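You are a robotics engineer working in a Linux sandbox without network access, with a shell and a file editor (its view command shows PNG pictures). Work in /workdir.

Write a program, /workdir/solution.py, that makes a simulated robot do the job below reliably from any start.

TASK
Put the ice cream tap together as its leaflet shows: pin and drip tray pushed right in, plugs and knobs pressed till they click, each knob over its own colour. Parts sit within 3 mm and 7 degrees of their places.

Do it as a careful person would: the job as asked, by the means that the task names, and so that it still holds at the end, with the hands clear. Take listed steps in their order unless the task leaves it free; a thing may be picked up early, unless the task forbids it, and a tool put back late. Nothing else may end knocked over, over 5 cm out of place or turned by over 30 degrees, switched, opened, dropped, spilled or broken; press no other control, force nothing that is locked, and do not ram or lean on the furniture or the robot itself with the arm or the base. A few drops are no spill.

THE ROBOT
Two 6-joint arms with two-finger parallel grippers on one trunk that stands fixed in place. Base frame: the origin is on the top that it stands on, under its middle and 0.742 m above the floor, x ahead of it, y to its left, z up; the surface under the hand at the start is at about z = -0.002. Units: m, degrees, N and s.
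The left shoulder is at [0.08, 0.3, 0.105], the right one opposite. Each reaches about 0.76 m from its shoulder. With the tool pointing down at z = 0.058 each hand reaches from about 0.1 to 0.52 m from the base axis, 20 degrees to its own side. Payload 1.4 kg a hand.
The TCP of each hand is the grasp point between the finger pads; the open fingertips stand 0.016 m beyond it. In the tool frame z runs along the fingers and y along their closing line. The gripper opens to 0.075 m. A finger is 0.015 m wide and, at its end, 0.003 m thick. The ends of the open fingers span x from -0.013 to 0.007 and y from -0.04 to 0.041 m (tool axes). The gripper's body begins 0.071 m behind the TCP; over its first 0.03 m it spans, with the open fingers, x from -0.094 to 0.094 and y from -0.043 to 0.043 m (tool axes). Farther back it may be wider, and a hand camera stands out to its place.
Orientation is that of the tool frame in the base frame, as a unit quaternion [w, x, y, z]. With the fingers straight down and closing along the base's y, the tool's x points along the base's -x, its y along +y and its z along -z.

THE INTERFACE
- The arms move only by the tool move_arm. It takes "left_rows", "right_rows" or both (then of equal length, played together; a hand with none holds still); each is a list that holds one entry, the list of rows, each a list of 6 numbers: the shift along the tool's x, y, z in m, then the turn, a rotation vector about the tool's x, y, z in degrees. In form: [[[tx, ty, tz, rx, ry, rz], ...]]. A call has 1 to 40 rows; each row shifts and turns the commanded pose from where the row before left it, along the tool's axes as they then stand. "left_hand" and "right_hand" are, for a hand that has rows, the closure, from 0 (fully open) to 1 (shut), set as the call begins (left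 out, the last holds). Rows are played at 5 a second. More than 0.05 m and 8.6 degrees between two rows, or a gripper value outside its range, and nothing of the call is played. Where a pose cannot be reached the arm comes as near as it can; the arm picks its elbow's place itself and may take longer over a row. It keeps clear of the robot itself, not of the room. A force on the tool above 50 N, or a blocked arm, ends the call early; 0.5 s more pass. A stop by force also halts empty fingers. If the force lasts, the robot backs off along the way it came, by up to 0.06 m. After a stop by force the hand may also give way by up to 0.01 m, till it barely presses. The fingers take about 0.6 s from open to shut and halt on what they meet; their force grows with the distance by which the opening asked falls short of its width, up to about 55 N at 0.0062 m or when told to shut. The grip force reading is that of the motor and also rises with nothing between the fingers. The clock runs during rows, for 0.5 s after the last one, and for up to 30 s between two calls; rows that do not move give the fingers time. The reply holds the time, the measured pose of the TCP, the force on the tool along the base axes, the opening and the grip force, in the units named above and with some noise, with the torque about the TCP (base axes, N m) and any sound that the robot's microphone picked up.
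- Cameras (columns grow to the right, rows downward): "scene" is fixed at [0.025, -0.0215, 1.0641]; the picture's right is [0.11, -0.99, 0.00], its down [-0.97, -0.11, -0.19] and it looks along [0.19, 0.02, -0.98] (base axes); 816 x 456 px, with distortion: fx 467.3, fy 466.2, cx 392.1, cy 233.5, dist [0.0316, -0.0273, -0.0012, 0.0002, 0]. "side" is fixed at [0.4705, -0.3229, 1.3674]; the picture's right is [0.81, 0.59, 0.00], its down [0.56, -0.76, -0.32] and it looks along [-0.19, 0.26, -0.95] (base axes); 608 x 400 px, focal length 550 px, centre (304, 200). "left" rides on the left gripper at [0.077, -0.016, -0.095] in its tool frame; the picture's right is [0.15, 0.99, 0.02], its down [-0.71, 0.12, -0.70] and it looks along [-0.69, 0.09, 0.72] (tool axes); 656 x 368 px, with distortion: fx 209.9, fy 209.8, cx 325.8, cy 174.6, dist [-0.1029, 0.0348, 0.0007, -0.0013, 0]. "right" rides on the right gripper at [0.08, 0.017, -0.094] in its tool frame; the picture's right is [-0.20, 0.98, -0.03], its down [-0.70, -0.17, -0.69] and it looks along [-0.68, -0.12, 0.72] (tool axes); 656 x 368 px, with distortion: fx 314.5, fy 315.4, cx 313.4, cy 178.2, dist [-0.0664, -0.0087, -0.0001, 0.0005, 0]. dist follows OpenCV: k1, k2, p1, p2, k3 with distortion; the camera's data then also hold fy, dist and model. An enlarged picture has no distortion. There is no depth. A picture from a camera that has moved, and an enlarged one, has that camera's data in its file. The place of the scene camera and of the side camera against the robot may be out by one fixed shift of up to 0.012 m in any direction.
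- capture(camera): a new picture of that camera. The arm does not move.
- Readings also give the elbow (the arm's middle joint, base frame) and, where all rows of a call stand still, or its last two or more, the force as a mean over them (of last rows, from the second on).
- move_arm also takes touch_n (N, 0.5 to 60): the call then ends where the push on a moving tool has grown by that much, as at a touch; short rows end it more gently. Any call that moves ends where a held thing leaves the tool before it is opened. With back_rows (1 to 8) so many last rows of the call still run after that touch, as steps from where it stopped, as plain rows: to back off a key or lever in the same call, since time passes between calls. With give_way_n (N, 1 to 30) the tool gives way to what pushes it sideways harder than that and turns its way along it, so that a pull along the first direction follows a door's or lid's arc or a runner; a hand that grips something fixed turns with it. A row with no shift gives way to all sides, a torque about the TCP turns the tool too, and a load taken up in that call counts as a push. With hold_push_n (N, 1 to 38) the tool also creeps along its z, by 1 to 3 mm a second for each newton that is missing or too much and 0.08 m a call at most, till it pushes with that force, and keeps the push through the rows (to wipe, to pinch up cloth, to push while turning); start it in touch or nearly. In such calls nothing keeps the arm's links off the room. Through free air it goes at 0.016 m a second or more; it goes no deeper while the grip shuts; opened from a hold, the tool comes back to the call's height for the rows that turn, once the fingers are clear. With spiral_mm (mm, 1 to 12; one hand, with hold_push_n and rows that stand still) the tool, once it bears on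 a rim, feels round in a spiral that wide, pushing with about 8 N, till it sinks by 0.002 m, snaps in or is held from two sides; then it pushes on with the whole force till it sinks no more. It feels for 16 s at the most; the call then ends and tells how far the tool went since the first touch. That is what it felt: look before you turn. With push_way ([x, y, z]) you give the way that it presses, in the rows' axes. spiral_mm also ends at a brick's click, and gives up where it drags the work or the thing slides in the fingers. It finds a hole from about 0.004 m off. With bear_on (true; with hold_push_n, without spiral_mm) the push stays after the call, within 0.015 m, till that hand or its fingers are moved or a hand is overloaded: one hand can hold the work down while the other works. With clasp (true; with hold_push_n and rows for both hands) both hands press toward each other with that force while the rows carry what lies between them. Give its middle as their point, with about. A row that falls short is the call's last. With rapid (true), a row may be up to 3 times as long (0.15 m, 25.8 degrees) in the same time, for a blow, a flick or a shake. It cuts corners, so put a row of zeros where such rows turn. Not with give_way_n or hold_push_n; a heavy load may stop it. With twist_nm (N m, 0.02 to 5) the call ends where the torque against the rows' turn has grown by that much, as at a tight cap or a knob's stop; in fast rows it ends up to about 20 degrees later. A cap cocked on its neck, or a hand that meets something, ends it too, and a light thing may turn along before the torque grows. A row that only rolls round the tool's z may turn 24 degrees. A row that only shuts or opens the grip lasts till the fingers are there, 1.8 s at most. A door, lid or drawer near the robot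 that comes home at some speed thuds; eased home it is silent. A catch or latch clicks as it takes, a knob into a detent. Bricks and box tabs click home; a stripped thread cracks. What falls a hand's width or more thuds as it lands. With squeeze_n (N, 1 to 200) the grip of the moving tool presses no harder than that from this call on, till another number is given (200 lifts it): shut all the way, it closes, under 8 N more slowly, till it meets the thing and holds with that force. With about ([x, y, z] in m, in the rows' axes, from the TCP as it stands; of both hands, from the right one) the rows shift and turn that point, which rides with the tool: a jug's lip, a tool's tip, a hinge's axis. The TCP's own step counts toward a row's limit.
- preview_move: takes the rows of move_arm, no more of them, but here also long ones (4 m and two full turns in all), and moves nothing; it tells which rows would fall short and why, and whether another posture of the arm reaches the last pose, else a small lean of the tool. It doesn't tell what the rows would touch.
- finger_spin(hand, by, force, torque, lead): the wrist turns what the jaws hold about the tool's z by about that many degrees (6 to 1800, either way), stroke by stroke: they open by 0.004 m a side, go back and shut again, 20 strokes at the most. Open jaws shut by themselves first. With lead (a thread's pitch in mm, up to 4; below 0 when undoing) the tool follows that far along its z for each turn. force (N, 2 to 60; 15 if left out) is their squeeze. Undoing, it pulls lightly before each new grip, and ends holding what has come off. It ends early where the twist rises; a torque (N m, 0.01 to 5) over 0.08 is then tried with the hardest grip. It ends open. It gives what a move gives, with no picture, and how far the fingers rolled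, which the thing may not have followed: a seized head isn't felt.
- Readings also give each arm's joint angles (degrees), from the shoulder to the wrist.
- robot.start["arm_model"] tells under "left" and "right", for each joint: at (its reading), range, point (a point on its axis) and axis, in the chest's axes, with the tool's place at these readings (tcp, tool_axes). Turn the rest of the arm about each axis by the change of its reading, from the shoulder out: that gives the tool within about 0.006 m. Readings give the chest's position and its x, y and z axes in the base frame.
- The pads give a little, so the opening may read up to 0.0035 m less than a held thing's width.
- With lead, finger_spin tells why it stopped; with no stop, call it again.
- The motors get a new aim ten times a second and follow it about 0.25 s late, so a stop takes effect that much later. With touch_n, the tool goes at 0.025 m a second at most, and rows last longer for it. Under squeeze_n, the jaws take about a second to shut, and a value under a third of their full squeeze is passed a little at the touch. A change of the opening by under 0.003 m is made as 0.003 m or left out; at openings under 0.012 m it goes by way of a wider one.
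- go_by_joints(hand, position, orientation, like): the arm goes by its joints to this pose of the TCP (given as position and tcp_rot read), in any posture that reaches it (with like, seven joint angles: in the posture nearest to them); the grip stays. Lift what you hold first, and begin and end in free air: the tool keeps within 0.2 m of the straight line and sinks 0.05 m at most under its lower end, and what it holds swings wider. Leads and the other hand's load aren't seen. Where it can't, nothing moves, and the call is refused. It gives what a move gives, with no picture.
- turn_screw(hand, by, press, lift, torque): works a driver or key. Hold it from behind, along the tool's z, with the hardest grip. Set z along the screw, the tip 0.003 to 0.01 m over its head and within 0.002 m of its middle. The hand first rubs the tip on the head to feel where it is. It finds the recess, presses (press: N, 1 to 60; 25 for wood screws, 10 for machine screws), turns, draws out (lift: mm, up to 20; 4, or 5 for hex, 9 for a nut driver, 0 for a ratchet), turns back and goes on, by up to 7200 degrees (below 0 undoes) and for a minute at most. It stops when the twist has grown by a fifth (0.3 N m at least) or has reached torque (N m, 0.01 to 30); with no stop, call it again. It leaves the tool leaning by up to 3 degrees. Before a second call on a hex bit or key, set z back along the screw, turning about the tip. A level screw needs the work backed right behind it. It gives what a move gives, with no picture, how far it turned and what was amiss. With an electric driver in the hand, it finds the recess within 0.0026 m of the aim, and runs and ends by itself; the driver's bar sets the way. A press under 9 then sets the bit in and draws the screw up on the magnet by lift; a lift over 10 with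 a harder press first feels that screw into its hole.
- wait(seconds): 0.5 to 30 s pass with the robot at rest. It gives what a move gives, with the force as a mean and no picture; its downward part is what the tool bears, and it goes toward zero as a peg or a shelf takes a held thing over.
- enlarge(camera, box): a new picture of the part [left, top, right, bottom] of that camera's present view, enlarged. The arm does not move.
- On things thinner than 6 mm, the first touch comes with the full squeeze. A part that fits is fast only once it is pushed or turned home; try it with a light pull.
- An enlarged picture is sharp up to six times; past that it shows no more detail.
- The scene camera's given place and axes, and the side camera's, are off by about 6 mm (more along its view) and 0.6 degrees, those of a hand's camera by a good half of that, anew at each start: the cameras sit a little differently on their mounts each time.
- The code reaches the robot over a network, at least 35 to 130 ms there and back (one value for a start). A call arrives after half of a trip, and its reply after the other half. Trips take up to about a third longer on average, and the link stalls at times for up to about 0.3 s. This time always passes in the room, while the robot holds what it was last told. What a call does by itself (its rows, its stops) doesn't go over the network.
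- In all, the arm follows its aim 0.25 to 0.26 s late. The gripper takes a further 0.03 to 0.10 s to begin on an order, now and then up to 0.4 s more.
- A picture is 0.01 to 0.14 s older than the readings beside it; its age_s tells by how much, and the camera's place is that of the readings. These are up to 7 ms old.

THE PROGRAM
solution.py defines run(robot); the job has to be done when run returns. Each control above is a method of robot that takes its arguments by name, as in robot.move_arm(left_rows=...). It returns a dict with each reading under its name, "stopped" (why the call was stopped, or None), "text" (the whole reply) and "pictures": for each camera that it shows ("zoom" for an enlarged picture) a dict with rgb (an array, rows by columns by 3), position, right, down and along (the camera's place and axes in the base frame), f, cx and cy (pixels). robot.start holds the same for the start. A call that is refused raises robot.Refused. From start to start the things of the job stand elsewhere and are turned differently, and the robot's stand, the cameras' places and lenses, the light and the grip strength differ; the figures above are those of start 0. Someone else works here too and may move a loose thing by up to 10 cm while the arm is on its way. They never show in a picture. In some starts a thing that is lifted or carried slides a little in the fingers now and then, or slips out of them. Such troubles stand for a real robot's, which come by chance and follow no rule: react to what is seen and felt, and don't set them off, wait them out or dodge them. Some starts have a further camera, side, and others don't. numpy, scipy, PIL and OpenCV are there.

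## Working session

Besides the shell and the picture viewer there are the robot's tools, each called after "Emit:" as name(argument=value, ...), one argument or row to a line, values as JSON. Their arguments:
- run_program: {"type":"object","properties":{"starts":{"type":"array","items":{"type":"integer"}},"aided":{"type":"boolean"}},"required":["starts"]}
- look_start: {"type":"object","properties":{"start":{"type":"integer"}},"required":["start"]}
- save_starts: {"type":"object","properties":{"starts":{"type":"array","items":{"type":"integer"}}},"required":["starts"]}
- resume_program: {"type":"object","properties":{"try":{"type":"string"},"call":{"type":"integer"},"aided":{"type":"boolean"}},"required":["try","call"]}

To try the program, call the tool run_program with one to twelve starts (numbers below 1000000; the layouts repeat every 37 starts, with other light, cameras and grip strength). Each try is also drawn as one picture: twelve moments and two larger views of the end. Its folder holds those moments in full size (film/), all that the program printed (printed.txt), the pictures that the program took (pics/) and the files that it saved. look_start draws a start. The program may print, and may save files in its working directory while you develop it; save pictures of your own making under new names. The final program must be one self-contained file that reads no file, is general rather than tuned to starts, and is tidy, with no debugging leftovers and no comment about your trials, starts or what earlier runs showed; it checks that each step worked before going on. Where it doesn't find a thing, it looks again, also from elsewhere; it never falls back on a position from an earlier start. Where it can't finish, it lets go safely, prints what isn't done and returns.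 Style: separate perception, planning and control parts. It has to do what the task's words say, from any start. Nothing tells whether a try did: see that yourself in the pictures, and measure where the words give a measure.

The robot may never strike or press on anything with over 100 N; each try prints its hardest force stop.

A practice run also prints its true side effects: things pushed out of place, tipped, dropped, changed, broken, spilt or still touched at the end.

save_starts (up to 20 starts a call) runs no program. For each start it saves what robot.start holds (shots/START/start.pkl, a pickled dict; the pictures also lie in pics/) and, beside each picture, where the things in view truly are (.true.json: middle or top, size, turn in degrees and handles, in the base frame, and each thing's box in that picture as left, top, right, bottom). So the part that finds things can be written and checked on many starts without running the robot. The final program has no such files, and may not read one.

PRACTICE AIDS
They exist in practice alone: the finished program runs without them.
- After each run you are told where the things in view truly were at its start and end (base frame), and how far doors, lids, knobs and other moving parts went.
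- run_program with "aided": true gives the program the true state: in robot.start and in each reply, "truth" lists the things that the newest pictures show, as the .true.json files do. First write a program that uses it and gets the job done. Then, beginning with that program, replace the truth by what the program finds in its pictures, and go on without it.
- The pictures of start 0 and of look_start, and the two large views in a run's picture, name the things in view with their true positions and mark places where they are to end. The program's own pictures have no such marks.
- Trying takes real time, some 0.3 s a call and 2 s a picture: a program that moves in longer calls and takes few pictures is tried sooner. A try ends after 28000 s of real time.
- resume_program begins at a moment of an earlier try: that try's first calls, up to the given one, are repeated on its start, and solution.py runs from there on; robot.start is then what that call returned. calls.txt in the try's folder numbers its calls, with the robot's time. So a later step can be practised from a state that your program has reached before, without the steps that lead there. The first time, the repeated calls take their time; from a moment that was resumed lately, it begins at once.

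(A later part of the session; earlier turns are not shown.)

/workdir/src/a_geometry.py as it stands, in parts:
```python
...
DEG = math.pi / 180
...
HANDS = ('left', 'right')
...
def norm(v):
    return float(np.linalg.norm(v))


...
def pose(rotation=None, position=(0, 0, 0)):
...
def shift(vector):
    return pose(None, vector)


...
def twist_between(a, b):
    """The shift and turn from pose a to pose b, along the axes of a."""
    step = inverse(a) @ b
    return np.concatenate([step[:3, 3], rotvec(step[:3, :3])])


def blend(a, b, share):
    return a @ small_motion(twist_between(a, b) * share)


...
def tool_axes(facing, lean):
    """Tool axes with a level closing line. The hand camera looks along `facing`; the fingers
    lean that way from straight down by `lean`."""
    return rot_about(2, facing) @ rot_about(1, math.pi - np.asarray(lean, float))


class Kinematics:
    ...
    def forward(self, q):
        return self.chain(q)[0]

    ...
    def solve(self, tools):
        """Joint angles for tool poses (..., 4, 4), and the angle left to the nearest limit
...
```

```bash
cd /workdir && cat dev/basic.py dev/shapefit.py dev/mont.py; echo ------; cat tmp/fb.py; echo -----; cat tmp/fp.py; echo -----; cat tmp/ff.py; echo ----; cat tmp/fc.py; echo ----; cat solution.py
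```

```text
import sys,pickle,time
sys.path.insert(0,'/workdir/src')
from a_geometry import *
np.set_printoptions(precision=4,suppress=True,linewidth=160)
class B:
    def __init__(s,robot,hand):
        s.r=robot;s.h=hand;s.k=Kinematics(robot.start['arm_model'][hand],np.array(robot.start['chest position']));s.up(robot.start)
        p=robot.start['pictures'][hand]
        s.mount=inverse(s.T)@pose(np.array([p['right'],p['down'],p['along']]).T,p['position'])
    def up(s,r):
        s.last=r;q=r[s.h+'_tcp_rot'];s.T=pose(Rotation.from_quat(q[1:]+q[:1]).as_matrix(),r[s.h+'_position']);s.q=s.k.solve(s.T)[0]
    def play(s,Ts,**k):
        rows=[];c=s.T
        for T in Ts:
            t=twist_between(c,T);n=int(max(1,np.ceil(max(norm(t[:3])/.045,norm(t[3:])/(8*DEG)))));a=c
            for i in range(n):
                b=blend(c,T,(i+1)/n);t=twist_between(a,b);rows.append(list(t[:3])+list(t[3:]/DEG));a=b
            c=T
        rows.append([0]*6)
        for i in range(0,len(rows),40):
            s.rows(rows[i:i+40],**k)
            if s.last['stopped']: print('STOP',s.last['stopped']);break
        return s.last
    def rows(s,rows,**k):
        if 'hand' in k: k[s.h+'_hand']=k.pop('hand')
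        s.up(s.r.move_arm(**{s.h+'_rows':[[[float(x) for x in r] for r in rows]]},**k));return s.last
    def joint(s,T):
        q,m=s.k.solve(T);assert m>0,(q/DEG,m/DEG)
        n=int(np.abs(q-s.q).max()/(6*DEG))+1
        return s.play(s.k.forward(np.linspace(s.q,q,n+1)[1:]))
    def look_pose(s,cam,target,off=22,roll=None):
        d=unit(np.array(target,float)-cam);best=None
        v=np.array([-math.sin(off*DEG),0,math.cos(off*DEG)])
        for r in (range(-90,91,10) if roll is None else [roll]):
            R0=tool_axes(heading(d),angle_between(d,-EZ)-off*DEG);R=rot(d*r*DEG)@R0
            T=pose(R,cam-R@s.mount[:3,3]);q,m=s.k.solve(T)
            sc=min(m/DEG,8)-abs(r)*.05
            if m>2*DEG and (best is None or sc>best[0]): best=(sc,T)
        return None if best is None else best[1]
    def box(s,pts):
        p=s.r.start['pictures'][s.h];c=apply(inverse(s.T@s.mount),pts);x=c[:,:2]/c[:,2:];r2=(x**2).sum(1,keepdims=True)
        x=x*(1+p['dist'][0]*r2+p['dist'][1]*r2**2);u=x*p['f']+[p['cx'],p['cy']]
        a=np.clip(u.min(0),0,[600,330]);b=np.clip(u.max(0),a+30,[656,368]);return [int(v) for v in (*a,*b)]
def cube(c,h): return np.array(c)+np.array(list(itertools.product((-1,1),repeat=3)))*h
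import sys;sys.path.insert(0,'/workdir/dev')
from basic import *
from d_fit import *
from mont import mont
def campose(p):
    R=np.array([p['right'],p['down'],p['along']]).T;u,_,v=np.linalg.svd(R);return pose(u@v,p['position'])
def draw(view,traces,k=2):
    im=cv2.resize(np.clip(view.rgb[...,::-1],0,255).astype(np.uint8),None,fx=k,fy=k,interpolation=cv2.INTER_CUBIC)
    for t in traces:
        if t.view is not view: continue
        u=view.project(apply(t.node.frame,t.points*t.node.scale*MM))
        for p,f in zip(u,t.fit): cv2.circle(im,tuple(int(x) for x in ((p+.5)*k-.5)*16),20,(0,255,0) if f>.25 else (0,0,255),-1,cv2.LINE_AA,4)
    return im
def shapefit(sets,build,par,sig,widths,verbose=True):
    """sets: list of (views,nodes); nodes with .kind get shapes build(par)[kind]"""
    par=dict(par);p0=dict(par);names=[k for k in sig if sig[k]>0]
    free=[]
    for views,nodes in sets:
        for node in list(nodes)+[v.camera for v in views]: free+=[n for n in node.lineage() if len(n.state) and n not in free]
    ends=np.cumsum([len(names)]+[len(n.state) for n in free]);span={n:slice(a,b) for n,a,b in zip(free,ends,ends[1:])}
    for width in widths:
        S=build(par);Sd=[build({**par,k:par[k]+1e-4}) for k in names]
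        N=np.eye(ends[-1]);b=-np.concatenate([[(par[k]-p0[k])/sig[k] for k in names]]+[n.state for n in free]);alltr=[]
        for views,nodes in sets:
            for n in nodes:
                if hasattr(n,'kind'): n.shapes=S[n.kind]
            for v in views:
                for n in nodes:
                    if not n.traced: continue
                    t=Trace(v,n,nodes,3*width)
                    if not len(t.points): continue
                    alltr.append(t);w,g,m,wt=t.measure(width);rows=np.zeros((len(m),ends[-1]))
                    for sign,chain in ((1,n.lineage()),(-1,v.camera.lineage())):
                        for c in chain:
                            if c in span: rows[:,span[c]]+=sign*c.pull(w,g,c is n and sign>0)
                    if hasattr(n,'kind'):
                        base=[s.edges(t.own_eye,t.step)[0] for s in n.shapes];key=[pickle.dumps(s) for s in n.shapes]
                        for j,k in enumerate(names):
                            d=[]
                            for s,b0,k0 in zip(Sd[j][n.kind],base,key):
                                e=b0 if pickle.dumps(s)==k0 else s.edges(t.own_eye,t.step)[0]
                                d.append(np.clip((e-b0)/1e-4,-5,5) if e.shape==b0.shape else 0*b0)
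                            rows[:,j]=(np.concatenate(d)[t.index]@n.frame[:3,:3].T*g).sum(1)*n.scale*MM*sig[k]
                    N+=(rows.T*wt)@rows;b+=(rows.T*wt)@m
        x=np.linalg.solve(N,b)
        for j,k in enumerate(names): par[k]+=x[j]*sig[k]
        for n in free: n.state=n.state+x[span[n]]
    C=np.linalg.inv(N)
    for n in free: n.covariance=n.spread@C[span[n],span[n]]@n.spread.T
    if verbose: print(', '.join(f"{k}={par[k]:.2f}" for k in par));print('sd',', '.join(f"{k}={np.sqrt(C[j,j])*sig[k]:.2f}" for j,k in enumerate(names)),'| fit',np.mean(np.concatenate([t.fit for t in alltr])))
    return par,alltr
def white_of(p):
    x=p['rgb'].reshape(-1,3).astype(float);x=x[(x.min(1)>70)&(x.max(1)<245)];w=np.median(x/x.mean(1,keepdims=True),0);return w
def dark_blobs(rgb):
    g=rgb.mean(2);out=[]
    m=(g<0.35*np.percentile(g,80)).astype(np.uint8)
    for c in cv2.findContours(m,cv2.RETR_EXTERNAL,cv2.CHAIN_APPROX_NONE)[0]:
        a=cv2.contourArea(c)
        if a<40 or len(c)<10: continue
        e=cv2.fitEllipse(c)
        if abs(a/(np.pi*e[1][0]*e[1][1]/4)-1)<.03 and a/cv2.contourArea(cv2.convexHull(c))>.95: out.append((*e[0],max(e[1])))
    return np.array(out).reshape(-1,3)
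def undist(p):
    K=np.array([[p['f'],0,p['cx']-.5],[0,p['fy'],p['cy']-.5],[0,0,1]]);K2=K.copy();K2[1,1]=p['f'];q=dict(p);q['rgb']=cv2.undistort(p['rgb'],K,np.array(p['dist'],float),None,K2);return q
import sys,cv2,numpy as np,os
def mont(ims,cols,w,names=None):
    h=int(w*368/656);out=[]
    for i,im in enumerate(ims):
        s=min(w/im.shape[1],h/im.shape[0]);r=cv2.resize(im,None,fx=s,fy=s,interpolation=cv2.INTER_AREA if s<1 else cv2.INTER_CUBIC)[:h,:w]
        c=np.zeros((h,w,3),np.uint8);c[:r.shape[0],:r.shape[1]]=r
        if names: cv2.putText(c,str(names[i]),(3,14),0,0.45,(0,0,0),3);cv2.putText(c,str(names[i]),(3,14),0,0.45,(0,255,255),1)
        out.append(c)
    while len(out)%cols: out.append(out[0]*0)
    return np.vstack([np.hstack(out[i:i+cols]) for i in range(0,len(out),cols)])
if __name__=='__main__':
    cols,w=int(sys.argv[1]),int(sys.argv[2]);fs=sys.argv[3:]
    cv2.imwrite('/workdir/tmp/m.png',mont([cv2.imread(f) for f in fs],cols,w,[os.path.basename(f)[:-4] for f in fs]))
------
import sys;sys.path.insert(0,'/workdir/dev')
from shapefit import *
D=pickle.load(open('runs/004_start0/data.pkl','rb'))
st=pickle.load(open('shots/0/start.pkl','rb'))
par=dict(top=111.,bot=56,xf=-60,xb=58,hw=90.5,rd=3,pitch=56,br=13.7,bc=1.5,bd=1.5,px=40.5,py=56,pr=8.3,pc=1.5,pd=1.5,l0=-47,l1=-23,li=10.8,lo=19.8,lh=24,lr=1,lz=-25,lw=26,lv=15,hx=-35,hz=11,hr=3.5,ho=5)
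def build(p):
    t=p['top'];S=[Box((p['xf'],-p['hw'],p['bot']),(p['xb'],p['hw'],t),'white',p['rd'],creases=False)]
    for k,c in zip((-1,0,1),('cocoa','berry','vanilla')):
        y=k*p['pitch'];S.append(Mouth((0,y,t),EZ,p['br'],'black',p['bc'],p['bd']))
        S.append(Box((p['l0'],y+p['li'],t-p['lr']*.3),(p['l1'],y+p['lo'],t+p['lh']),'white',p['lr']))
        S.append(Box((p['l0'],y-p['lo'],t-p['lr']*.3),(p['l1'],y-p['li'],t+p['lh']),'white',p['lr']))
        S.append(Patch((p['xf']-.2,y,t+p['lz']),(0,0,p['lv']),(0,p['lw'],0),c))
        for yy in (y-p['lo'],y+p['li']): S.append(Mouth((p['hx'],yy,t+p['hz']),-EY,p['ho'],'white'))
        for yy in (y-p['li'],y+p['lo'])[:1 if k==1 else 2]: S.append(Mouth((p['hx'],yy,t+p['hz']),EY,p['hr'],'shade'))
    for k in (-1,1): S.append(Mouth((p['px'],k*p['py'],t),EZ,p['pr'],'black',p['pc'],p['pd']))
    return {'tap':S}
if __name__=='__main__':
  Tb=pose(rot_about(2,10*DEG),[0.3863,0.0139,-0.002])
  tap=Node(Tb,shapes=build(par)['tap'],scale=.985);tap.kind='tap'
  H=apply(Tb,np.array([[0,-56,110],[0,0,110],[0,56,110],[40.5,56,110],[40.5,-56,110]])*.985e-3)
  views=[]
  for i,d in enumerate(D):
    if d['tag']!='body': continue
    C=campose(d);v=View(d,white_of(st['pictures'][d['cam']]),Node(C));v.d=d;v.i=i
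    b=dark_blobs(v.rgb);best=None
    for h in H:
        for r in v.rays(b[:,:2]):
            R=rot_between(r,unit(h-C[:3,3]));e=np.linalg.norm((v.rays(b[:,:2])@R.T)[None]-unit(H-C[:3,3])[:,None],axis=2).min(1);sc=np.minimum(e,.04).sum()+.1*norm(rotvec(R))
            if best is None or sc<best[0]: best=(sc,R)
    if best: C=pose(best[1]@C[:3,:3],C[:3,3])
    v.camera=Node(C,[.02]*3+[.1]*3)
    tr=fit([v],[tap],0.008,0.5e-3);print(i,len(b),round(tap.support,2),end='; ');views.append(v)
  sig={k:2. for k in par};sig['top']=0;sig['pitch']=0;sig['bot']=8;sig['lr']=.3;sig['rd']=1
  par,tr=shapefit([(views,[tap])],build,par,sig,np.array([2,2,1.5,1,1,.7,.5,.4,.3,.25,.25,.2,.2])*MM)
  pickle.dump((par,[(v.i,v.camera.frame,v.camera.covariance) for v in views]),open('tmp/fb.pkl','wb'))
  cv2.imwrite('tmp/m.png',mont([draw(v,tr) for v in views if v.i in (0,6,11,17,20,24)],2,900))
  for v in views:
    d=v.d;C=campose(d)
    if 'T' in d:
        M=inverse(d['T'])@C;t=twist_between(d['T'],v.camera.frame@inverse(M));R=d['T'][:3,:3]
        print(v.i,(d['q']/DEG).round(0),'tool',(t[:3]*1000).round(1),(t[3:]/DEG).round(2),'base',(R@t[:3]*1000).round(1),(R@t[3:]/DEG).round(2),round(np.mean([t.fit for t in tr if t.view is v]),2))
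    else: print(v.i,twist_between(C,v.camera.frame))
-----
import sys;sys.path.insert(0,'/workdir/dev')
from shapefit import *
D=pickle.load(open('runs/005_start0/data.pkl','rb'))
P=dict(valve=dict(c0=1.5,cr0=1.5,g0=58,g1=69,gr=6,c1=1,r=13,rh=13),plug=dict(c0=1,r=8,h=23,rh=10.8,c1=1),knob=dict(r=12.5,c0=.4,c1=4,cr1=4,hr=5.2),
 lever=dict(x0=-12,x1=12,h=20,rd=.8,tw=6,t0=6,t1=13,sr=6,sh=54,tr=4,br=4.4,b0=60,b1=62.5,er=3.2,hz=9.7,hr=3.4,hc=1.5,hd=1.5),
 pin=dict(r=3,tr=1.3,tl=6,hl=24,hr=10),tray=dict(rd=5,w=2.5))
def octagon(r,z): return ring((np.arange(8)+.5)*np.pi/4)*r+EZ*z
def rrect(a,b,r,z):
    t=np.array([q*90+k for q in range(4) for k in (0,45,90)])*DEG;c=np.repeat([[1,1,0],[-1,1,0],[-1,-1,0],[1,-1,0]],3,0)*[a-r,b-r,0];return c+ring(t)*r+EZ*z
BU=dict(
 valve=lambda p,c:[Round([(0,p['r']-p['cr0']),(p['c0'],p['r']),(p['g0'],p['r']),(p['g0'],p['gr']),(p['g1'],p['gr']),(p['g1'],p['rh']),(86-p['c1'],p['rh']),(86,p['rh']-p['c1'])],'blue')],
 plug=lambda p,c:[Round([(0,p['r']-p['c0']),(p['c0'],p['r']),(p['h'],p['r']),(p['h'],p['rh']),(39-p['c1'],p['rh']),(39,p['rh']-p['c1'])],'orange')],
 knob=lambda p,c:[Round([(0,p['r']-p['c0']),(p['c0'],p['r']),(34-p['c1'],p['r']),(34,p['r']-p['cr1'])],c,True),Mouth((0,0,0),-EZ,p['hr'],None)],
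 lever=lambda p,c:[Box((p['x0'],-10,0),(p['x1'],10,p['h']),None,p['rd']),Box((p['x1']-1,-p['tw'],p['t0']),(p['x0']+38.5,p['tw'],p['t1']),None,p['rd']),Round([(p['h'],p['sr']),(p['sh'],p['sr']),(p['sh'],p['tr']),(p['b0']-.5,p['tr']),(p['b0'],p['br']),(p['b1'],p['br']),(64,p['er'])],None,True),Mouth((0,10,p['hz']),EY,p['hr'],'shade'),Mouth((0,-10,p['hz']),-EY,p['hr'],'shade',p['hc'],p['hd'])],
 pin=lambda p,c:[Round([(0,p['tr']),(p['tl'],p['r']),(174-p['hl'],p['r'])],None),Prism(octagon(p['hr'],174-p['hl']),octagon(p['hr'],174),'black')],
 tray=lambda p,c:[Prism(rrect(34,80,p['rd'],0),rrect(34,80,p['rd'],20),'black')])
s=.986;Z=-.002
def lying(c,az,tilt,h): R=rot_about(2,az*DEG)@rot_about(1,tilt*DEG);return pose(R,np.array(c)-R[:,2]*h/2*s*MM)
def lev(c,yaw): R=rot_about(2,(yaw+90)*DEG);return pose(R,np.array([c[0],c[1],Z])-R[:,0]*7.25*MM)
I=dict(valve=('valve',None,shift([.434,.16,Z])),valve2=('valve',None,shift([.331,-.132,Z])),plug2=('plug',None,shift([.197,-.158,Z])),plug=('plug',None,lying([.37,.171,.008],110,83,39)),
 berry=('knob','berry',lying([.286,.232,.0105],29,90,34)),cocoa=('knob','cocoa',lying([.248,.164,.0105],163,90,34)),van=('knob','vanilla',shift([.44,.299,Z])),
 lever=('lever',None,lev([.191,.241],77)),lever2=('lever',None,lev([.126,-.024],-4)),pin=('pin',None,lying([.385,-.19,.005],-172,87.5,174)),tray=('tray',None,pose(rot_about(2,17*DEG),[.228,.001,Z])))
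ims=[]
for kind in sys.argv[1:]:
    sets=[];build=lambda p:{c:BU[kind](p,c) for c in (None,'berry','cocoa','vanilla')}
    for i,d in enumerate(D):
        if I.get(d['tag'],[0])[0]!=kind: continue
        _,c,F=I[d['tag']];n=Node(F,np.r_[np.zeros(3),F[2,:3]*.05][:,None],shapes=build(P[kind])[c],scale=s);n.kind=c;C=campose(d)
        if 'T' in d:
            k=Kinematics(pickle.load(open('shots/0/start.pkl','rb'))['arm_model'][d['cam']],EZ*.105)
            C=k.forward(d['q']+np.array({'left':[-.62,.07,.43,-2.67,0,3.8],'right':[-.97,.11,.47,-.93,.6,-3.1]}[d['cam']])*DEG)@inverse(d['T'])@C@shift([0,0,-.003])
        v=View(d,white_of(d),Node(C));sc,mv=Matcher(v,apply(F,[0,0,.09 if kind=='pin' else .02]),.02,.12,.001).best([n],[n])
        v.camera=Node(shift(-mv)@C,[.006]*3+[.015]*3);fit([v],[n],.002);print(i,round(sc,2),(mv*1e3).round(0),round(n.support,2),end='; ')
        sets.append(([v],[n]))
    sig={k:1.5 for k in P[kind]}
    if kind in('valve','knob'): sig['r']=0
    if kind=='knob': sig['c0']=0.1
    print();par,tr=shapefit(sets,build,P[kind],sig,np.array([1.5,1,1,.7,.5,.4,.3,.25,.2,.2])*MM)
    for (v,),(n,) in sets[:4] if kind!='knob' else sets[1::4]:
        im=draw(v,tr,3);u=np.concatenate([t.pixels for t in tr if t.view is v])*3;c=(u.min(0)+u.max(0))/2;w=int((u.max(0)-u.min(0)).max()*1.15)
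        ims.append(cv2.resize(cv2.getRectSubPix(im,(w,w),tuple(c)),(380,380),interpolation=cv2.INTER_AREA))
ims+=[ims[0]*0]*(-len(ims)%4)
cv2.imwrite('tmp/m.png',np.vstack([np.hstack(ims[i:i+4]) for i in range(0,len(ims),4)]))
-----
import sys;sys.path.insert(0,'/workdir/dev')
from shapefit import *
D=pickle.load(open('runs/005_start0/data.pkl','rb'))
par=dict(xa=7,xb=-6,t0=3,i0=1.,xa1=7.8,xb1=-30,t1=8.5,i1=0,z1=-10,xa2=9.5,xb2=-62,t2=24,i2=1.5,xm=-10,tm=4,im=0)
def build(p):
    out={}
    for s in (-1,1):
        def r(z,xa,xb,i,t): return [(xa,s*i,z),(xa,s*t,z),(xb,s*t,z),(xb,s*i,z)]
        S=[r(16,p['xa'],p['xb'],p['i0'],p['t0']),r(12,p['xa']+.1,p['xm'],p['im'],p['tm']),r(p['z1'],p['xa1'],p['xb1'],p['i1'],p['t1']),r(-42,p['xa2'],p['xb2'],p['i2'],p['t2'])]
        out[s]=[Prism(S[k],S[k+1],'black',(k==0,False)) for k in range(3)]
    return out
def fing(w):
    o=[]
    for s in (-1,1): n=Node(shift([0,s*w/2,0]),shapes=build(par)[s]);n.kind=s;o.append(n)
    return o
sets=[];cams={}
for d in D[:12]:
    c=cams.setdefault(d['cam'],Node(inverse(d['T'])@campose(d),[.0025]*3+[.3*DEG]*3));print(d['W'][d['cam']],end=' ')
    if d['W'][d['cam']]>.003: sets.append(([View(d,white_of(d),c)],fing(d['W'][d['cam']])))
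for s in range(1,20):
    st=pickle.load(open(f'shots/{s}/start.pkl','rb'))
    class R: start=st
    for h in HANDS:
        p=undist(st['pictures'][h]);v=View(p,white_of(p),Node(B(R,h).mount,[.0025]*3+[.3*DEG]*3));f=fing(st[h+'_width']);fit([v],f,.006);sets.append(([v],f));cams[s,h]=v.camera
for k in (4,0,9,5): fit(*sets[k],.006)
sig={k:1.5 for k in par};sig['xa']=0;sig['xb']=.3;sig['xb1']=sig['xb2']=sig['xm']=.5;sig['xa1']=sig['xa2']=.4
par,tr=shapefit(sets,build,par,sig,np.array([1.5,1,1,.7,.5,.4,.3,.25,.2,.2])*MM)
E=np.array([c.spread[:6]@c.state for c in cams.values()])*([1000]*3+[1/DEG]*3);print(E[:2],E.mean(0),E.std(0),np.abs(E).max(0));print(np.sqrt(np.diag(cams['left'].covariance)))
cv2.imwrite('tmp/m.png',mont([draw(sets[k][0][0],tr) for k in (0,2,5,7,12,15)],2,800))
----
import sys;sys.path.insert(0,'/workdir/dev');sys.path.insert(0,'/workdir/tmp')
from fb import *
from scipy.optimize import least_squares
par,cams=pickle.load(open('tmp/fb.pkl','rb'))
K={h:Kinematics(st['arm_model'][h],np.array([0,0,.105])) for h in HANDS}
Tb=pose(rot_about(2,10*DEG),[0.3863,0.0139,-0.002])
def grav(k,q):
    T,P,A=k.chain(q);m=[(2,(P[1]+P[2])/2,1.0),(3,(P[2]+P[3])/2,0.9),(4,(P[3]+P[4])/2,.45),(5,P[4],.4),(6,P[4]+T[:3,2]*.07,.7)]
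    return np.array([sum(np.cross(c-P[j],[0,0,-9.81*w])@A[j] for n,c,w in m if j<n) for j in range(6)])
def model(x,d):
    h=d['cam'];k=K[h];y=x[5:29] if h=='left' else x[29:];C=campose(d);M=MT[h];q=k.solve(C@inverse(M))[0]
    return shift(k.base)@small_motion(y[12:18])@shift(-k.base)@k.forward(q+y[:6]+y[18:24]*grav(k,q))@M@small_motion(y[6:12])
def inbody(x,d):
    F=inverse(Tb@small_motion(np.r_[x[:3],0,0,x[3]]))@model(x,d);F[:3,3]/=1+x[4];return Tb@F
MT={}
for h in HANDS:
    Ms=[inverse(d['T'])@campose(d) for d in D if d['cam']==h];MT[h]=Ms[0]@small_motion(np.mean([twist_between(Ms[0],m) for m in Ms],0));print(np.std([twist_between(Ms[0],m) for m in Ms],0))
def cal(cams,sg,show=False):
    s=np.r_[[.02]*3,.03,.02,sg,sg]
    def res(z):
        o=[z]
        for i,F,C in cams: o.append(np.linalg.solve(np.linalg.cholesky(C[:6,:6]+np.diag([1e-4]*3+[3e-4]*3)**2),twist_between(F,inbody(z*s,D[i]))))
        return np.concatenate(o)
    r=least_squares(res,np.zeros(len(s)));x=r.x*s
    E=np.array([twist_between(F@inverse(MT[D[i]['cam']]),inbody(x,D[i])@inverse(MT[D[i]['cam']])) for i,F,C in cams])*([1000]*3+[1/DEG]*3)
    print('cost',round(2*r.cost,1),'n',6*len(cams),'rms',np.sqrt((E**2).mean(0)).round(2),'body',x[:5])
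    for y in (x[5:29],x[29:]): print('  off',(y[:6]/DEG).round(2),'mount',(y[6:9]*1e3).round(1),(y[9:12]/DEG).round(2),'base',(y[12:15]*1e3).round(1),(y[15:18]/DEG).round(2),'comp',(y[18:]/DEG).round(2))
    if show: print(E.round(2))
    return x
good=[c for c in cams if c[0] not in (0,1,9,12,20,24,7)]
off=[4*DEG]*6;mt=[.004]*3+[.4*DEG]*3;base=[.003]*3+[.5*DEG]*3;cp=list(np.array([0,.2,.2,1,1,1])*DEG);z=[0]*6
cal(good,off+mt+z+z);cal(good,off+mt+base+z);x=cal(good,off+mt+z+cp)
tap=Node(Tb,shapes=build(par)['tap'],scale=.985);tap.kind='tap';views=[]
for i,F,C in cams:
    d=D[i];v=View(d,white_of(d),Node(inbody(x,d) if 'T' in d else F,[.02]*3+[.1]*3));v.i=i;fit([v],[tap],.004);views.append(v)
sig={k:2. for k in par};sig['top']=0;sig['pitch']=0
par,tr=shapefit([(views,[tap])],build,par,sig,np.array([1,.7,.5,.4,.3,.25,.25,.2,.2])*MM)
cams=[(v.i,v.camera.frame,v.camera.covariance) for v in views if v.i>1]
cal(cams,off+mt+z+z);cal(cams,off+mt+base+z);cal(cams,off+mt+z+cp,True);cal(cams,off+mt+base+cp);cal(cams,off+[.01]*3+[.1]*3+z+cp)
----
import sys;sys.path.insert(0,'/workdir/dev')
from basic import *
def run(robot):
    data=[];A={h:B(robot,h) for h in HANDS}
    def snap(cam,box,tag):
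        p=robot.enlarge(camera=cam,box=box)['pictures']['zoom'];p.update(cam=cam,tag=tag,Ts={h:A[h].T for h in HANDS},W={h:A[h].last[h+'_width'] for h in HANDS})
        if cam in A: p.update(T=A[cam].T,q=A[cam].q)
        data.append(p);cv2.imwrite(f'v{len(data)-1:02d}_{cam}_{tag}.png',p['rgb'][...,::-1])
    def fbox(cam,pts):
        p=robot.start['pictures'][cam];c=(pts-p['position'])@np.array([p['right'],p['down'],p['along']]).T;u=c[:,:2]/c[:,2:]*p['f']+[p['cx'],p['cy']];return [int(v) for v in (*u.min(0),*u.max(0))]
    for h,sg in (('left',1),('right',-1)):
        b=A[h];b.home=pose(tool_axes(sg*20*DEG,35*DEG),[0.3,sg*0.36,0.25])
        b.play([pose(tool_axes(0,15*DEG),[0.33,sg*0.29,0.19])]);b.joint(b.home)
        b.joint(pose(tool_axes(-sg*60*DEG,10*DEG),[0.17,sg*0.1,0.15]))
        for c in (0,0.4,0.8,1):
            b.rows([[0]*6]*3,hand=c);snap(h,b.box(apply(b.T,cube([0,0,-0.005],[.012,.05-.03*c,.025]))),'fing')
        snap(h,[0,0,656,368],'fing')
        b.rows([[0]*6]*3,hand=0);snap(h,[0,0,656,368],'fing')
        b.joint(b.home)
    L,R=A['left'],A['right']
    # gripper seen from above while level
    for k,roll in enumerate((0,90,-90)):
        R.joint(pose(tool_axes(75*DEG,90*DEG)@rot_about(2,roll*DEG),[0.2,0.08,0.27]));print(R.q/DEG)
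        snap('scene',fbox('scene',apply(R.T,cube([0,0,-0.11],[.1,.07,.14]))),'grip');snap('side',fbox('side',apply(R.T,cube([0,0,-0.11],[.1,.07,.14]))),'grip')
        snap('scene',fbox('scene',apply(R.T,cube([0,0,-0.03],[.04,.04,.05]))),'grip')
    R.joint(R.home)
    parts={'valve':(L,[.434,.16,.041],.05),'plug':(L,[.37,.171,.008],.03),'berry':(L,[.286,.232,.011],.028),'cocoa':(L,[.248,.164,.011],.028),'van':(L,[.44,.299,.015],.028),'lever':(L,[.191,.241,.03],.042),'lever2':(R,[.126,-.024,.03],.042),'valve2':(R,[.331,-.132,.041],.05),'plug2':(R,[.197,-.158,.017],.03),'pin':(R,[.385,-.19,.005],.08),'tray':(R,[.228,0,.008],.075)}
    for n,(b,c,r) in parts.items():
        c=np.array(c);snap('scene',fbox('scene',cube(c,max(r,.06))),n)
        if b is R and L.home is not None: L.joint(L.home);L.home=None
        az=heading(c-b.k.base)
        for da,el,dist in ((0,50,.3),(70,55,.29),(-70,55,.29),(30,75,.26)):
            T=b.look_pose(c+dist*(-level(az+da*DEG)*np.cos(el*DEG)+EZ*np.sin(el*DEG)),c,off=28)
            if T is None or T[2,3]<0.115 or (T[2,3]<.17 and abs(T[0,3]-.39)<.13 and abs(T[1,3]-.02)<.16) or T[0,3]>.45: print('skip',n,da);continue
            b.joint(T);snap(b.h,b.box(cube(c,r)),n)
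        b.joint(b.home)
    pickle.dump(data,open('data.pkl','wb'))
```

View /workdir/start0/pics/000_side.png

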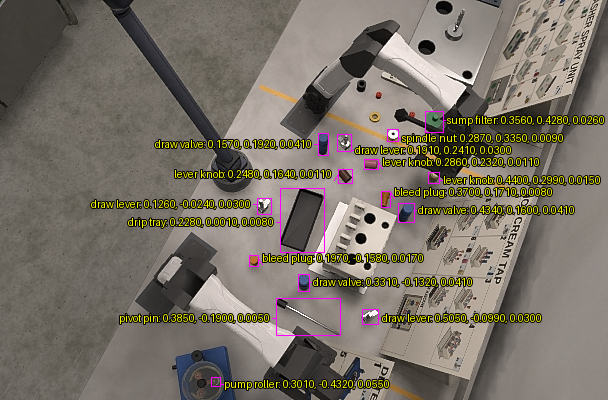

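View /workdir/start0/pics/000_scene.png

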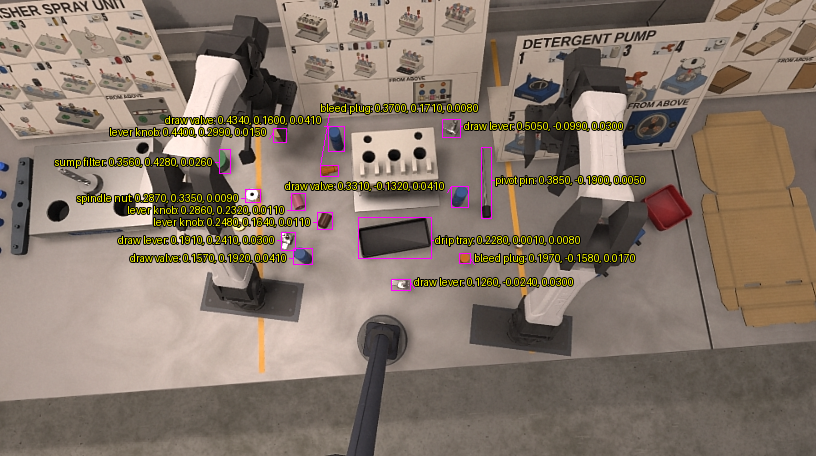

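```bash
cd /workdir && ls runs/002_start0 runs/003_start0 runs/004_start0 | head -150 | tr '\n' ' '
```

```text
runs/002_start0: all.png body.png calls.txt film film.png leaf.png leafa.png leafb.png leafc.png leafd.png pics printed.txt sbody.png sleaf.png solution.py  runs/003_start0: calls.txt film film.png pics printed.txt solution.py  runs/004_start0: calls.txt data.pkl film film.png pics printed.txt solution.py v00_scene_body.png v01_side_body.png v02_left_start.png v03_left_body.png v04_left_body.png v05_left_body.png v06_left_body.png v07_left_body.png v08_left_body.png v09_left_body.png v10_left_body.png v11_left_body.png v12_left_body.png v13_left_body.png v14_right_start.png v15_right_body.png v16_right_body.png v17_right_body.png v18_right_body.png v19_right_body.png v20_right_body.png v21_right_body.png v22_right_body.png v23_right_body.png v24_right_body.png v25_right_body.png 
```

```bash
cd /workdir && python3 dev/mont.py 2 816 runs/002_start0/leaf{a,b,c,d}.png && cp tmp/m.png tmp/m1.png && python3 dev/mont.py 3 560 runs/004_start0/v{03,05,07,09,11,13,17,20,24}_*.png
```

```text
(no output)
```

View /workdir/tmp/m1.png

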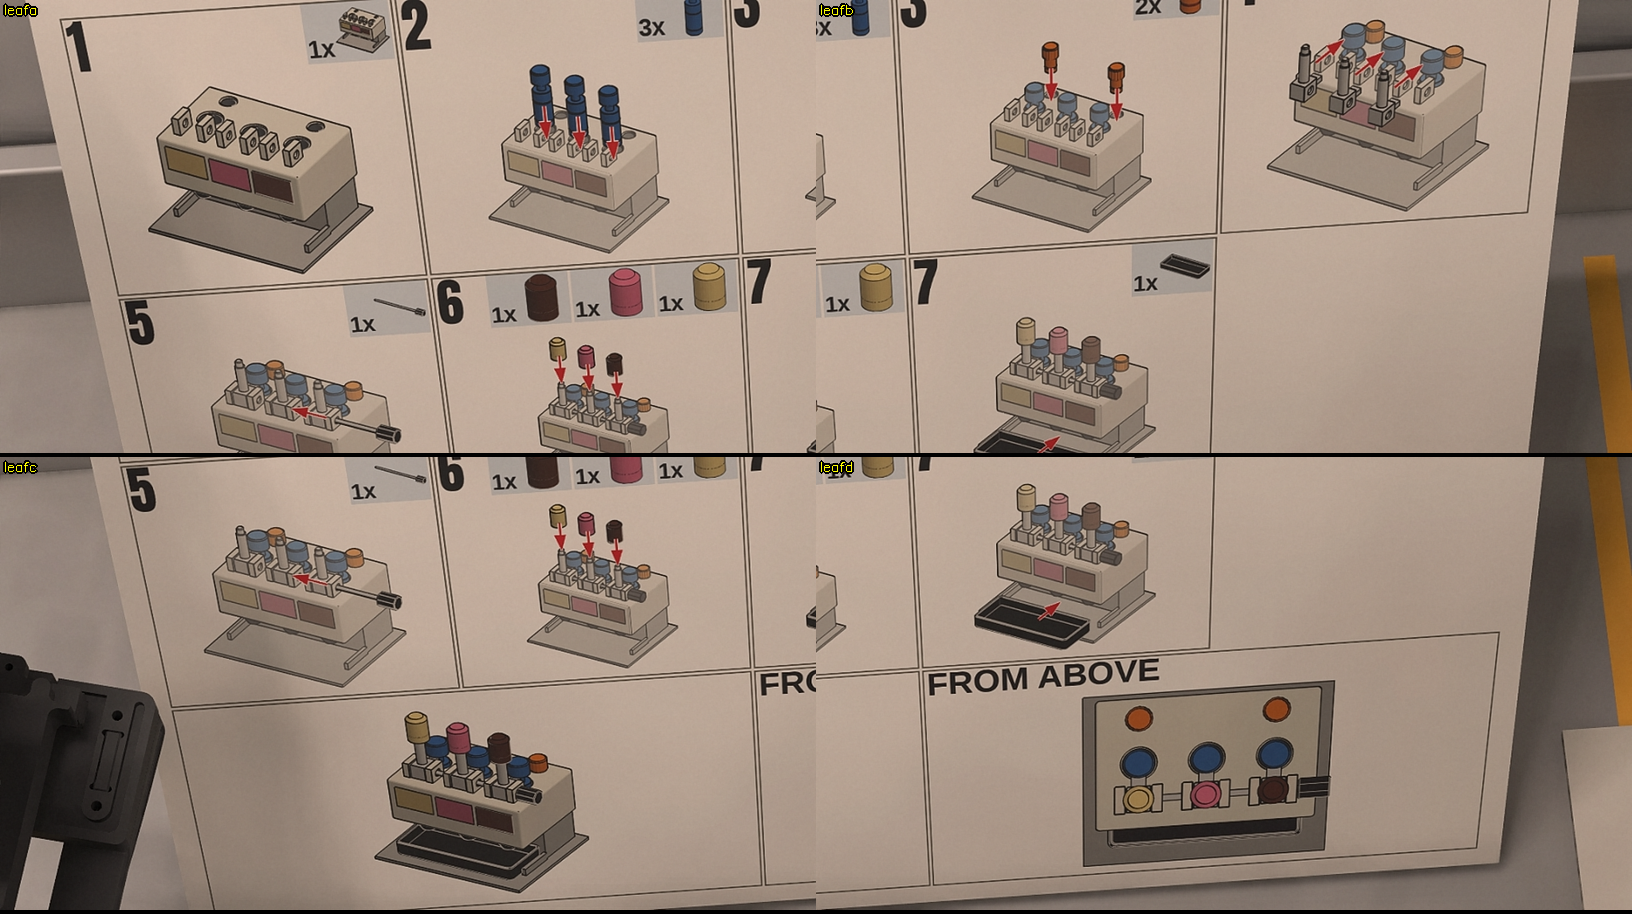

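View /workdir/tmp/m.png

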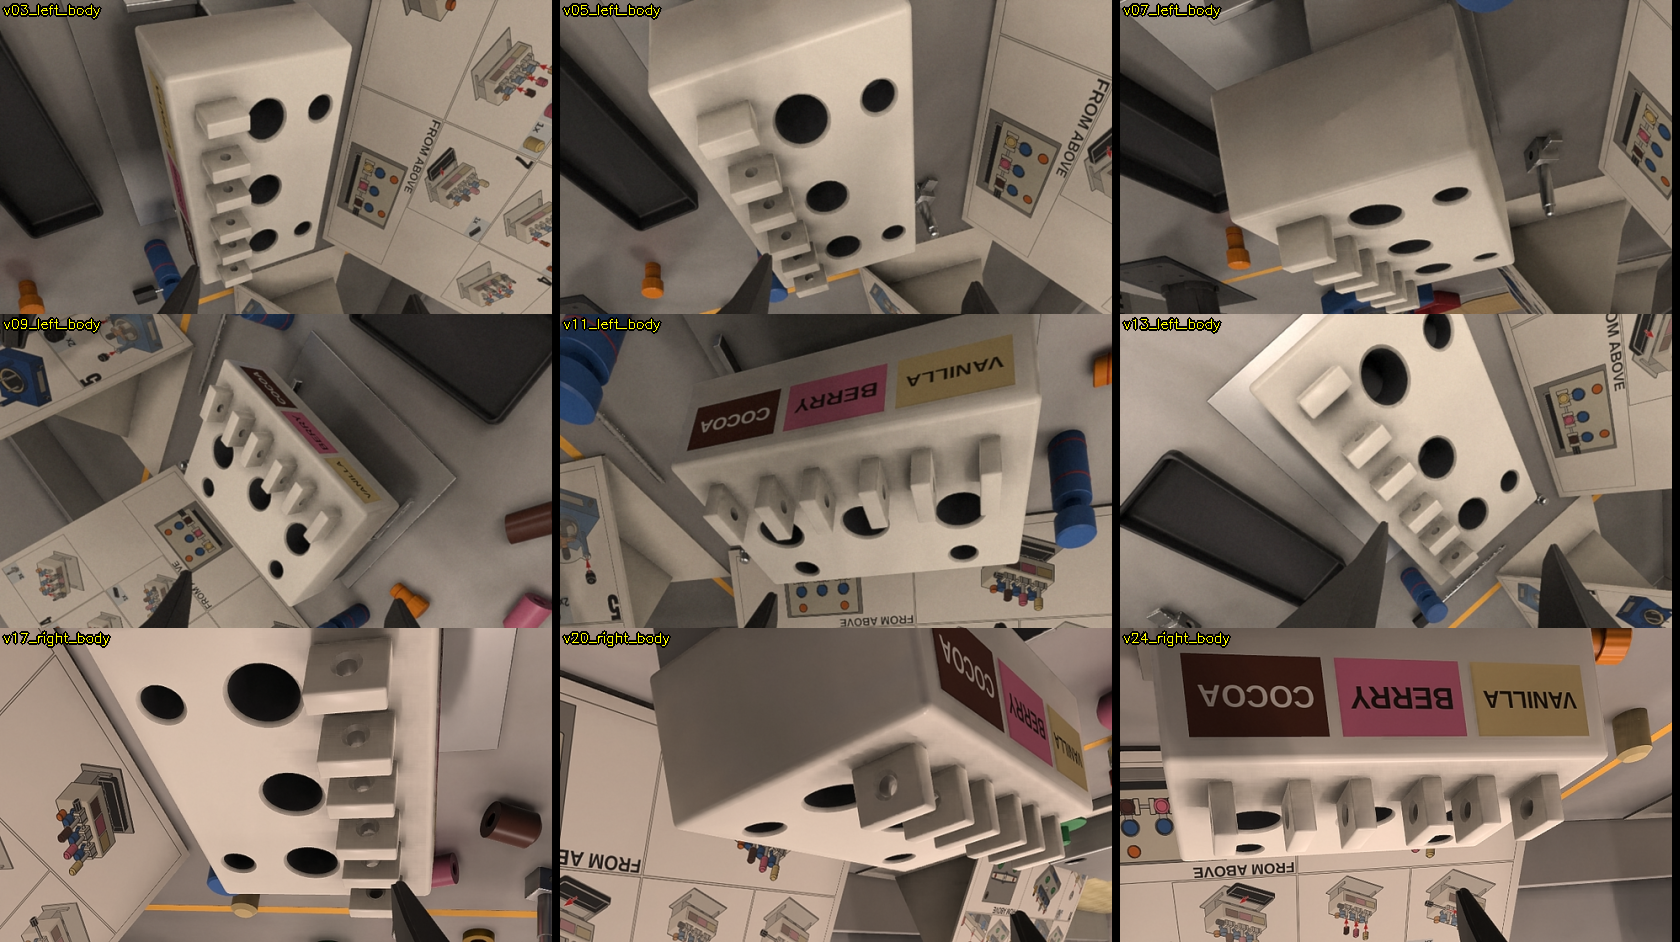

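```bash
cd /workdir && cat > solution.py <<'EOF'
import sys;sys.path.insert(0,'/workdir/dev')
from basic import *
class C(B):
    def __init__(s,robot,h,log):
        super().__init__(robot,h);s.cmd=s.T.copy();s.log=log
    def go(s,Ts,tag,settle=1,**k):
        rows=[];c=s.cmd
        for T in Ts:
            t=twist_between(c,T);n=int(max(1,np.ceil(max(norm(t[:3])/.045,norm(t[3:])/(8*DEG)))));a=c
            for i in range(n):
                b=blend(c,T,(i+1)/n);t=twist_between(a,b);rows.append(list(t[:3])+list(t[3:]/DEG));a=b
            c=T
        s.rows(rows+[[0]*6]*settle,**k);s.cmd=c
        s.log.append(dict(h=s.h,tag=tag,cmd=c,T=s.T,q=s.q,qc=s.k.solve(c)[0],r={k:v for k,v in s.last.items() if k!='pictures'}))
    def jt(s,T,tag):
        q=s.k.solve(T)[0];q0=s.k.solve(s.cmd)[0];n=int(np.abs(q-q0).max()/(5*DEG))+1
        s.go(s.k.forward(np.linspace(q0,q,n+1)[1:]),tag)
def run(robot):
    log=[];A={h:C(robot,h,log) for h in HANDS}
    for h,sg in (('left',1),('right',-1)):
        b=A[h];home=pose(tool_axes(sg*20*DEG,35*DEG),[0.3,sg*0.36,0.25])
        b.go([b.cmd],'zero')
        b.go([pose(tool_axes(0,15*DEG),[0.33,sg*0.29,0.19])],'big');b.jt(home,'big')
        for T in (pose(tool_axes(-sg*40*DEG,35*DEG),[0.38,sg*0.02,0.2]),pose(tool_axes(-sg*100*DEG,20*DEG),[0.22,sg*0.15,0.14])):
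            b.jt(T,'big');q=b.k.solve(T)[0]
            for d in list(np.arange(1,7)*.5)+list(3-np.arange(1,13)*.25)+list(np.arange(1,13)*.25):
                b.go([b.k.forward(q+d*DEG*np.array([.5,.5,-.5,1,1,1]))],'step')
            b.go([b.cmd],'rest',settle=10)
        if h=='left' and abs(robot.start['left_position'][2]-0.1204)<2e-4:
            T=pose(tool_axes(-50*DEG,15*DEG),[0.2,0.11,0.04])
            b.go([b.cmd],'close',hand=1);b.jt(shift([0,0,.08])@T,'big');b.go([T],'big')
            b.go([shift([0,0,-.002*k])@T for k in range(1,21)],'touch',touch_n=6,settle=0)
            b.go([b.cmd],'zero',settle=3);b.cmd=b.T.copy()
            for k in range(6): b.go([shift([0,0,-.003])@b.cmd],'press',settle=3)
            for k in range(4): b.go([shift([0,0,.008])@b.cmd],'unpress',settle=3)
            b.go([b.cmd],'hold',settle=20,hold_push_n=30,push_way=[float(x) for x in -b.cmd[2,:3]])
            b.go([b.cmd],'zero',settle=3)
            for k in range(4): b.go([shift([0,0,.008])@b.cmd],'unpress',settle=3)
            b.go([shift([0,0,.1])@b.cmd],'big')
        b.jt(home,'big')
    pickle.dump(log,open('log.pkl','wb'))
EOF
```

```text
(no output)
```

Emit:
run_program(
  starts=[0,1,2],
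)

```text
start 0: the program ran to its end; ended at 212 s after 158 calls; force stops 0; side effects: none; picture: runs/006_start0/film.png
truly, at the start (base frame, m): draw valve middle [0.157, 0.192, 0.041], turned -23.0 degrees; draw lever middle [0.191, 0.241, 0.03], turned 77.0 degrees; draw valve middle [0.434, 0.16, 0.041], turned 148.0 degrees; draw lever middle [0.126, -0.024, 0.03], turned -4.0 degrees; draw valve middle [0.331, -0.132, 0.041], turned 38.0 degrees; draw lever middle [0.505, -0.099, 0.03], turned -20.0 degrees; pivot pin middle [0.385, -0.19, 0.005], turned -172.0 degrees; drip tray middle [0.228, 0.001, 0.008], turned -73.0 degrees; lever knob middle [0.44, 0.299, 0.015], turned 136.0 degrees; lever knob middle [0.286, 0.232, 0.011], turned 29.0 degrees; lever knob middle [0.248, 0.164, 0.011], turned 163.0 degrees; bleed plug middle [0.197, -0.158, 0.017], turned 73.0 degrees; bleed plug middle [0.37, 0.171, 0.008], turned -67.0 degrees; spindle nut middle [0.287, 0.335, 0.009], turned 130.0 degrees; sump filter middle [0.356, 0.428, 0.026], turned 149.0 degrees; pump roller middle [0.301, -0.432, 0.055], turned 138.0 degrees
truly, at the end (base frame, m): draw valve middle [0.157, 0.192, 0.041], turned -23.0 degrees; draw lever middle [0.191, 0.241, 0.03], turned 77.0 degrees; draw valve middle [0.434, 0.16, 0.041], turned 148.0 degrees; draw lever middle [0.126, -0.024, 0.03], turned -4.0 degrees; draw valve middle [0.331, -0.132, 0.041], turned 38.0 degrees; draw lever middle [0.505, -0.099, 0.03], turned -20.0 degrees; pivot pin middle [0.385, -0.19, 0.005], turned -172.0 degrees; drip tray middle [0.228, 0.001, 0.008], turned -73.0 degrees; lever knob middle [0.44, 0.299, 0.015], turned 136.0 degrees; lever knob middle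 [0.286, 0.232, 0.011], turned 29.0 degrees; lever knob middle [0.248, 0.164, 0.011], turned 163.0 degrees; bleed plug middle [0.197, -0.158, 0.017], turned 73.0 degrees; bleed plug middle [0.37, 0.171, 0.008], turned -67.0 degrees; thumb nut middle [0.242, -0.41, 0.1], turned -42.0 degrees; pump cover middle [0.286, -0.449, 0.074], turned -42.0 degrees; roller retainer middle [0.29, -0.445, 0.075], turned -42.0 degrees

start 1: the program ran to its end; ended at 169 s after 136 calls; force stops 0; side effects: none; picture: runs/006_start1/film.png
truly, at the start (base frame, m): draw valve middle [0.181, 0.241, 0.036], turned -163.0 degrees; draw lever middle [0.319, 0.325, 0.025], turned 22.0 degrees; draw valve middle [0.547, 0.313, 0.036], turned -54.0 degrees; draw lever middle [0.401, -0.09, 0.025], turned -33.0 degrees; draw valve middle [0.162, 0.124, 0.036], turned -24.0 degrees; draw lever middle [0.347, -0.235, 0.025], turned -171.0 degrees; pivot pin middle [0.399, -0.146, -0.001], turned -161.0 degrees; drip tray middle [0.216, 0.014, 0.002], turned -81.0 degrees; lever knob middle [0.389, 0.274, 0.005], turned -154.0 degrees; lever knob middle [0.369, 0.21, 0.009], turned 121.0 degrees; lever knob middle [0.45, 0.237, 0.005], turned 28.0 degrees; bleed plug middle [0.24, 0.357, 0.003], turned 159.0 degrees; bleed plug middle [0.24, 0.286, 0.003], turned -87.0 degrees; thumb nut middle [0.336, -0.343, 0.093], turned -107.0 degrees; sump filter middle [0.432, 0.382, 0.021], turned 118.0 degrees; worn roller middle [0.314, -0.377, 0.049], turned 73.0 degrees
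truly, at the end (base frame, m): draw valve middle [0.181, 0.241, 0.036], turned -163.0 degrees; draw lever middle [0.319, 0.325, 0.025], turned 22.0 degrees; draw valve middle [0.547, 0.313, 0.036], turned -54.0 degrees; draw lever middle [0.401, -0.09, 0.025], turned -33.0 degrees; draw valve middle [0.162, 0.124, 0.036], turned -24.0 degrees; draw lever middle [0.347, -0.235, 0.025], turned -171.0 degrees; pivot pin middle [0.399, -0.146, -0.001], turned -161.0 degrees; drip tray middle [0.216, 0.014, 0.002], turned -81.0 degrees; lever knob middle [0.389, 0.274, 0.005], turned -154.0 degrees; lever knob middle [0.369, 0.21, 0.009], turned 121.0 degrees; lever knob middle [0.45, 0.237, 0.005], turned 28.0 degrees; bleed plug middle [0.24, 0.357, 0.003], turned 159.0 degrees; bleed plug middle [0.24, 0.286, 0.003], turned -87.0 degrees; thumb nut middle [0.336, -0.343, 0.093], turned -107.0 degrees; thumb nut middle [0.302, -0.455, 0.093], turned -107.0 degrees; pump cover middle [0.319, -0.399, 0.067], turned -107.0 degrees

start 2: the program ran to its end; ended at 164 s after 136 calls; force stops 0; side effects: none; picture: runs/006_start2/film.png
truly, at the start (base frame, m): draw valve middle [0.161, 0.088, 0.033], turned 163.0 degrees; draw lever middle [0.366, -0.194, 0.023], turned -79.0 degrees; draw valve middle [0.425, -0.192, 0.033], turned 36.0 degrees; draw lever middle [0.13, -0.167, 0.023], turned 35.0 degrees; draw valve middle [0.399, 0.167, 0.033], turned 121.0 degrees; draw lever middle [0.471, 0.059, 0.023], turned -56.0 degrees; pivot pin middle [0.365, -0.243, -0.003], turned -179.0 degrees; drip tray middle [0.146, -0.024, 0.001], turned 177.0 degrees; lever knob middle [0.195, 0.165, 0.003], turned -149.0 degrees; lever knob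 middle [0.369, 0.206, 0.003], turned -123.0 degrees; lever knob middle [0.342, 0.148, 0.003], turned 159.0 degrees; bleed plug middle [0.155, 0.244, 0.001], turned 155.0 degrees; bleed plug middle [0.237, 0.256, 0.001], turned 37.0 degrees; sump filter middle [0.399, 0.311, 0.021], turned 89.0 degrees; spindle nut middle [0.332, 0.284, 0.0], turned 62.0 degrees; rinse jet middle [0.415, 0.411, 0.0], turned 146.0 degrees
truly, at the end (base frame, m): draw valve middle [0.161, 0.088, 0.033], turned 163.0 degrees; draw lever middle [0.366, -0.194, 0.023], turned -79.0 degrees; draw valve middle [0.425, -0.192, 0.033], turned 36.0 degrees; draw lever middle [0.13, -0.167, 0.023], turned 35.0 degrees; draw valve middle [0.399, 0.167, 0.033], turned 121.0 degrees; draw lever middle [0.471, 0.059, 0.023], turned -56.0 degrees; pivot pin middle [0.365, -0.243, -0.003], turned -179.0 degrees; drip tray middle [0.146, -0.024, 0.001], turned 177.0 degrees; lever knob middle [0.195, 0.165, 0.003], turned -149.0 degrees; lever knob middle [0.369, 0.206, 0.003], turned -123.0 degrees; lever knob middle [0.342, 0.148, 0.003], turned 159.0 degrees; bleed plug middle [0.155, 0.244, 0.001], turned 155.0 degrees; bleed plug middle [0.237, 0.256, 0.001], turned 37.0 degrees; thumb nut middle [0.218, -0.424, 0.09], turned -54.0 degrees; pump cover middle [0.251, -0.471, 0.065], turned -54.0 degrees; roller retainer middle [0.256, -0.468, 0.066], turned -54.0 degrees
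```

```bash
cd /workdir; ls runs
```

```text
002_start0
003_start0
004_start0
005_start0
006_start0
006_start1
006_start2
```

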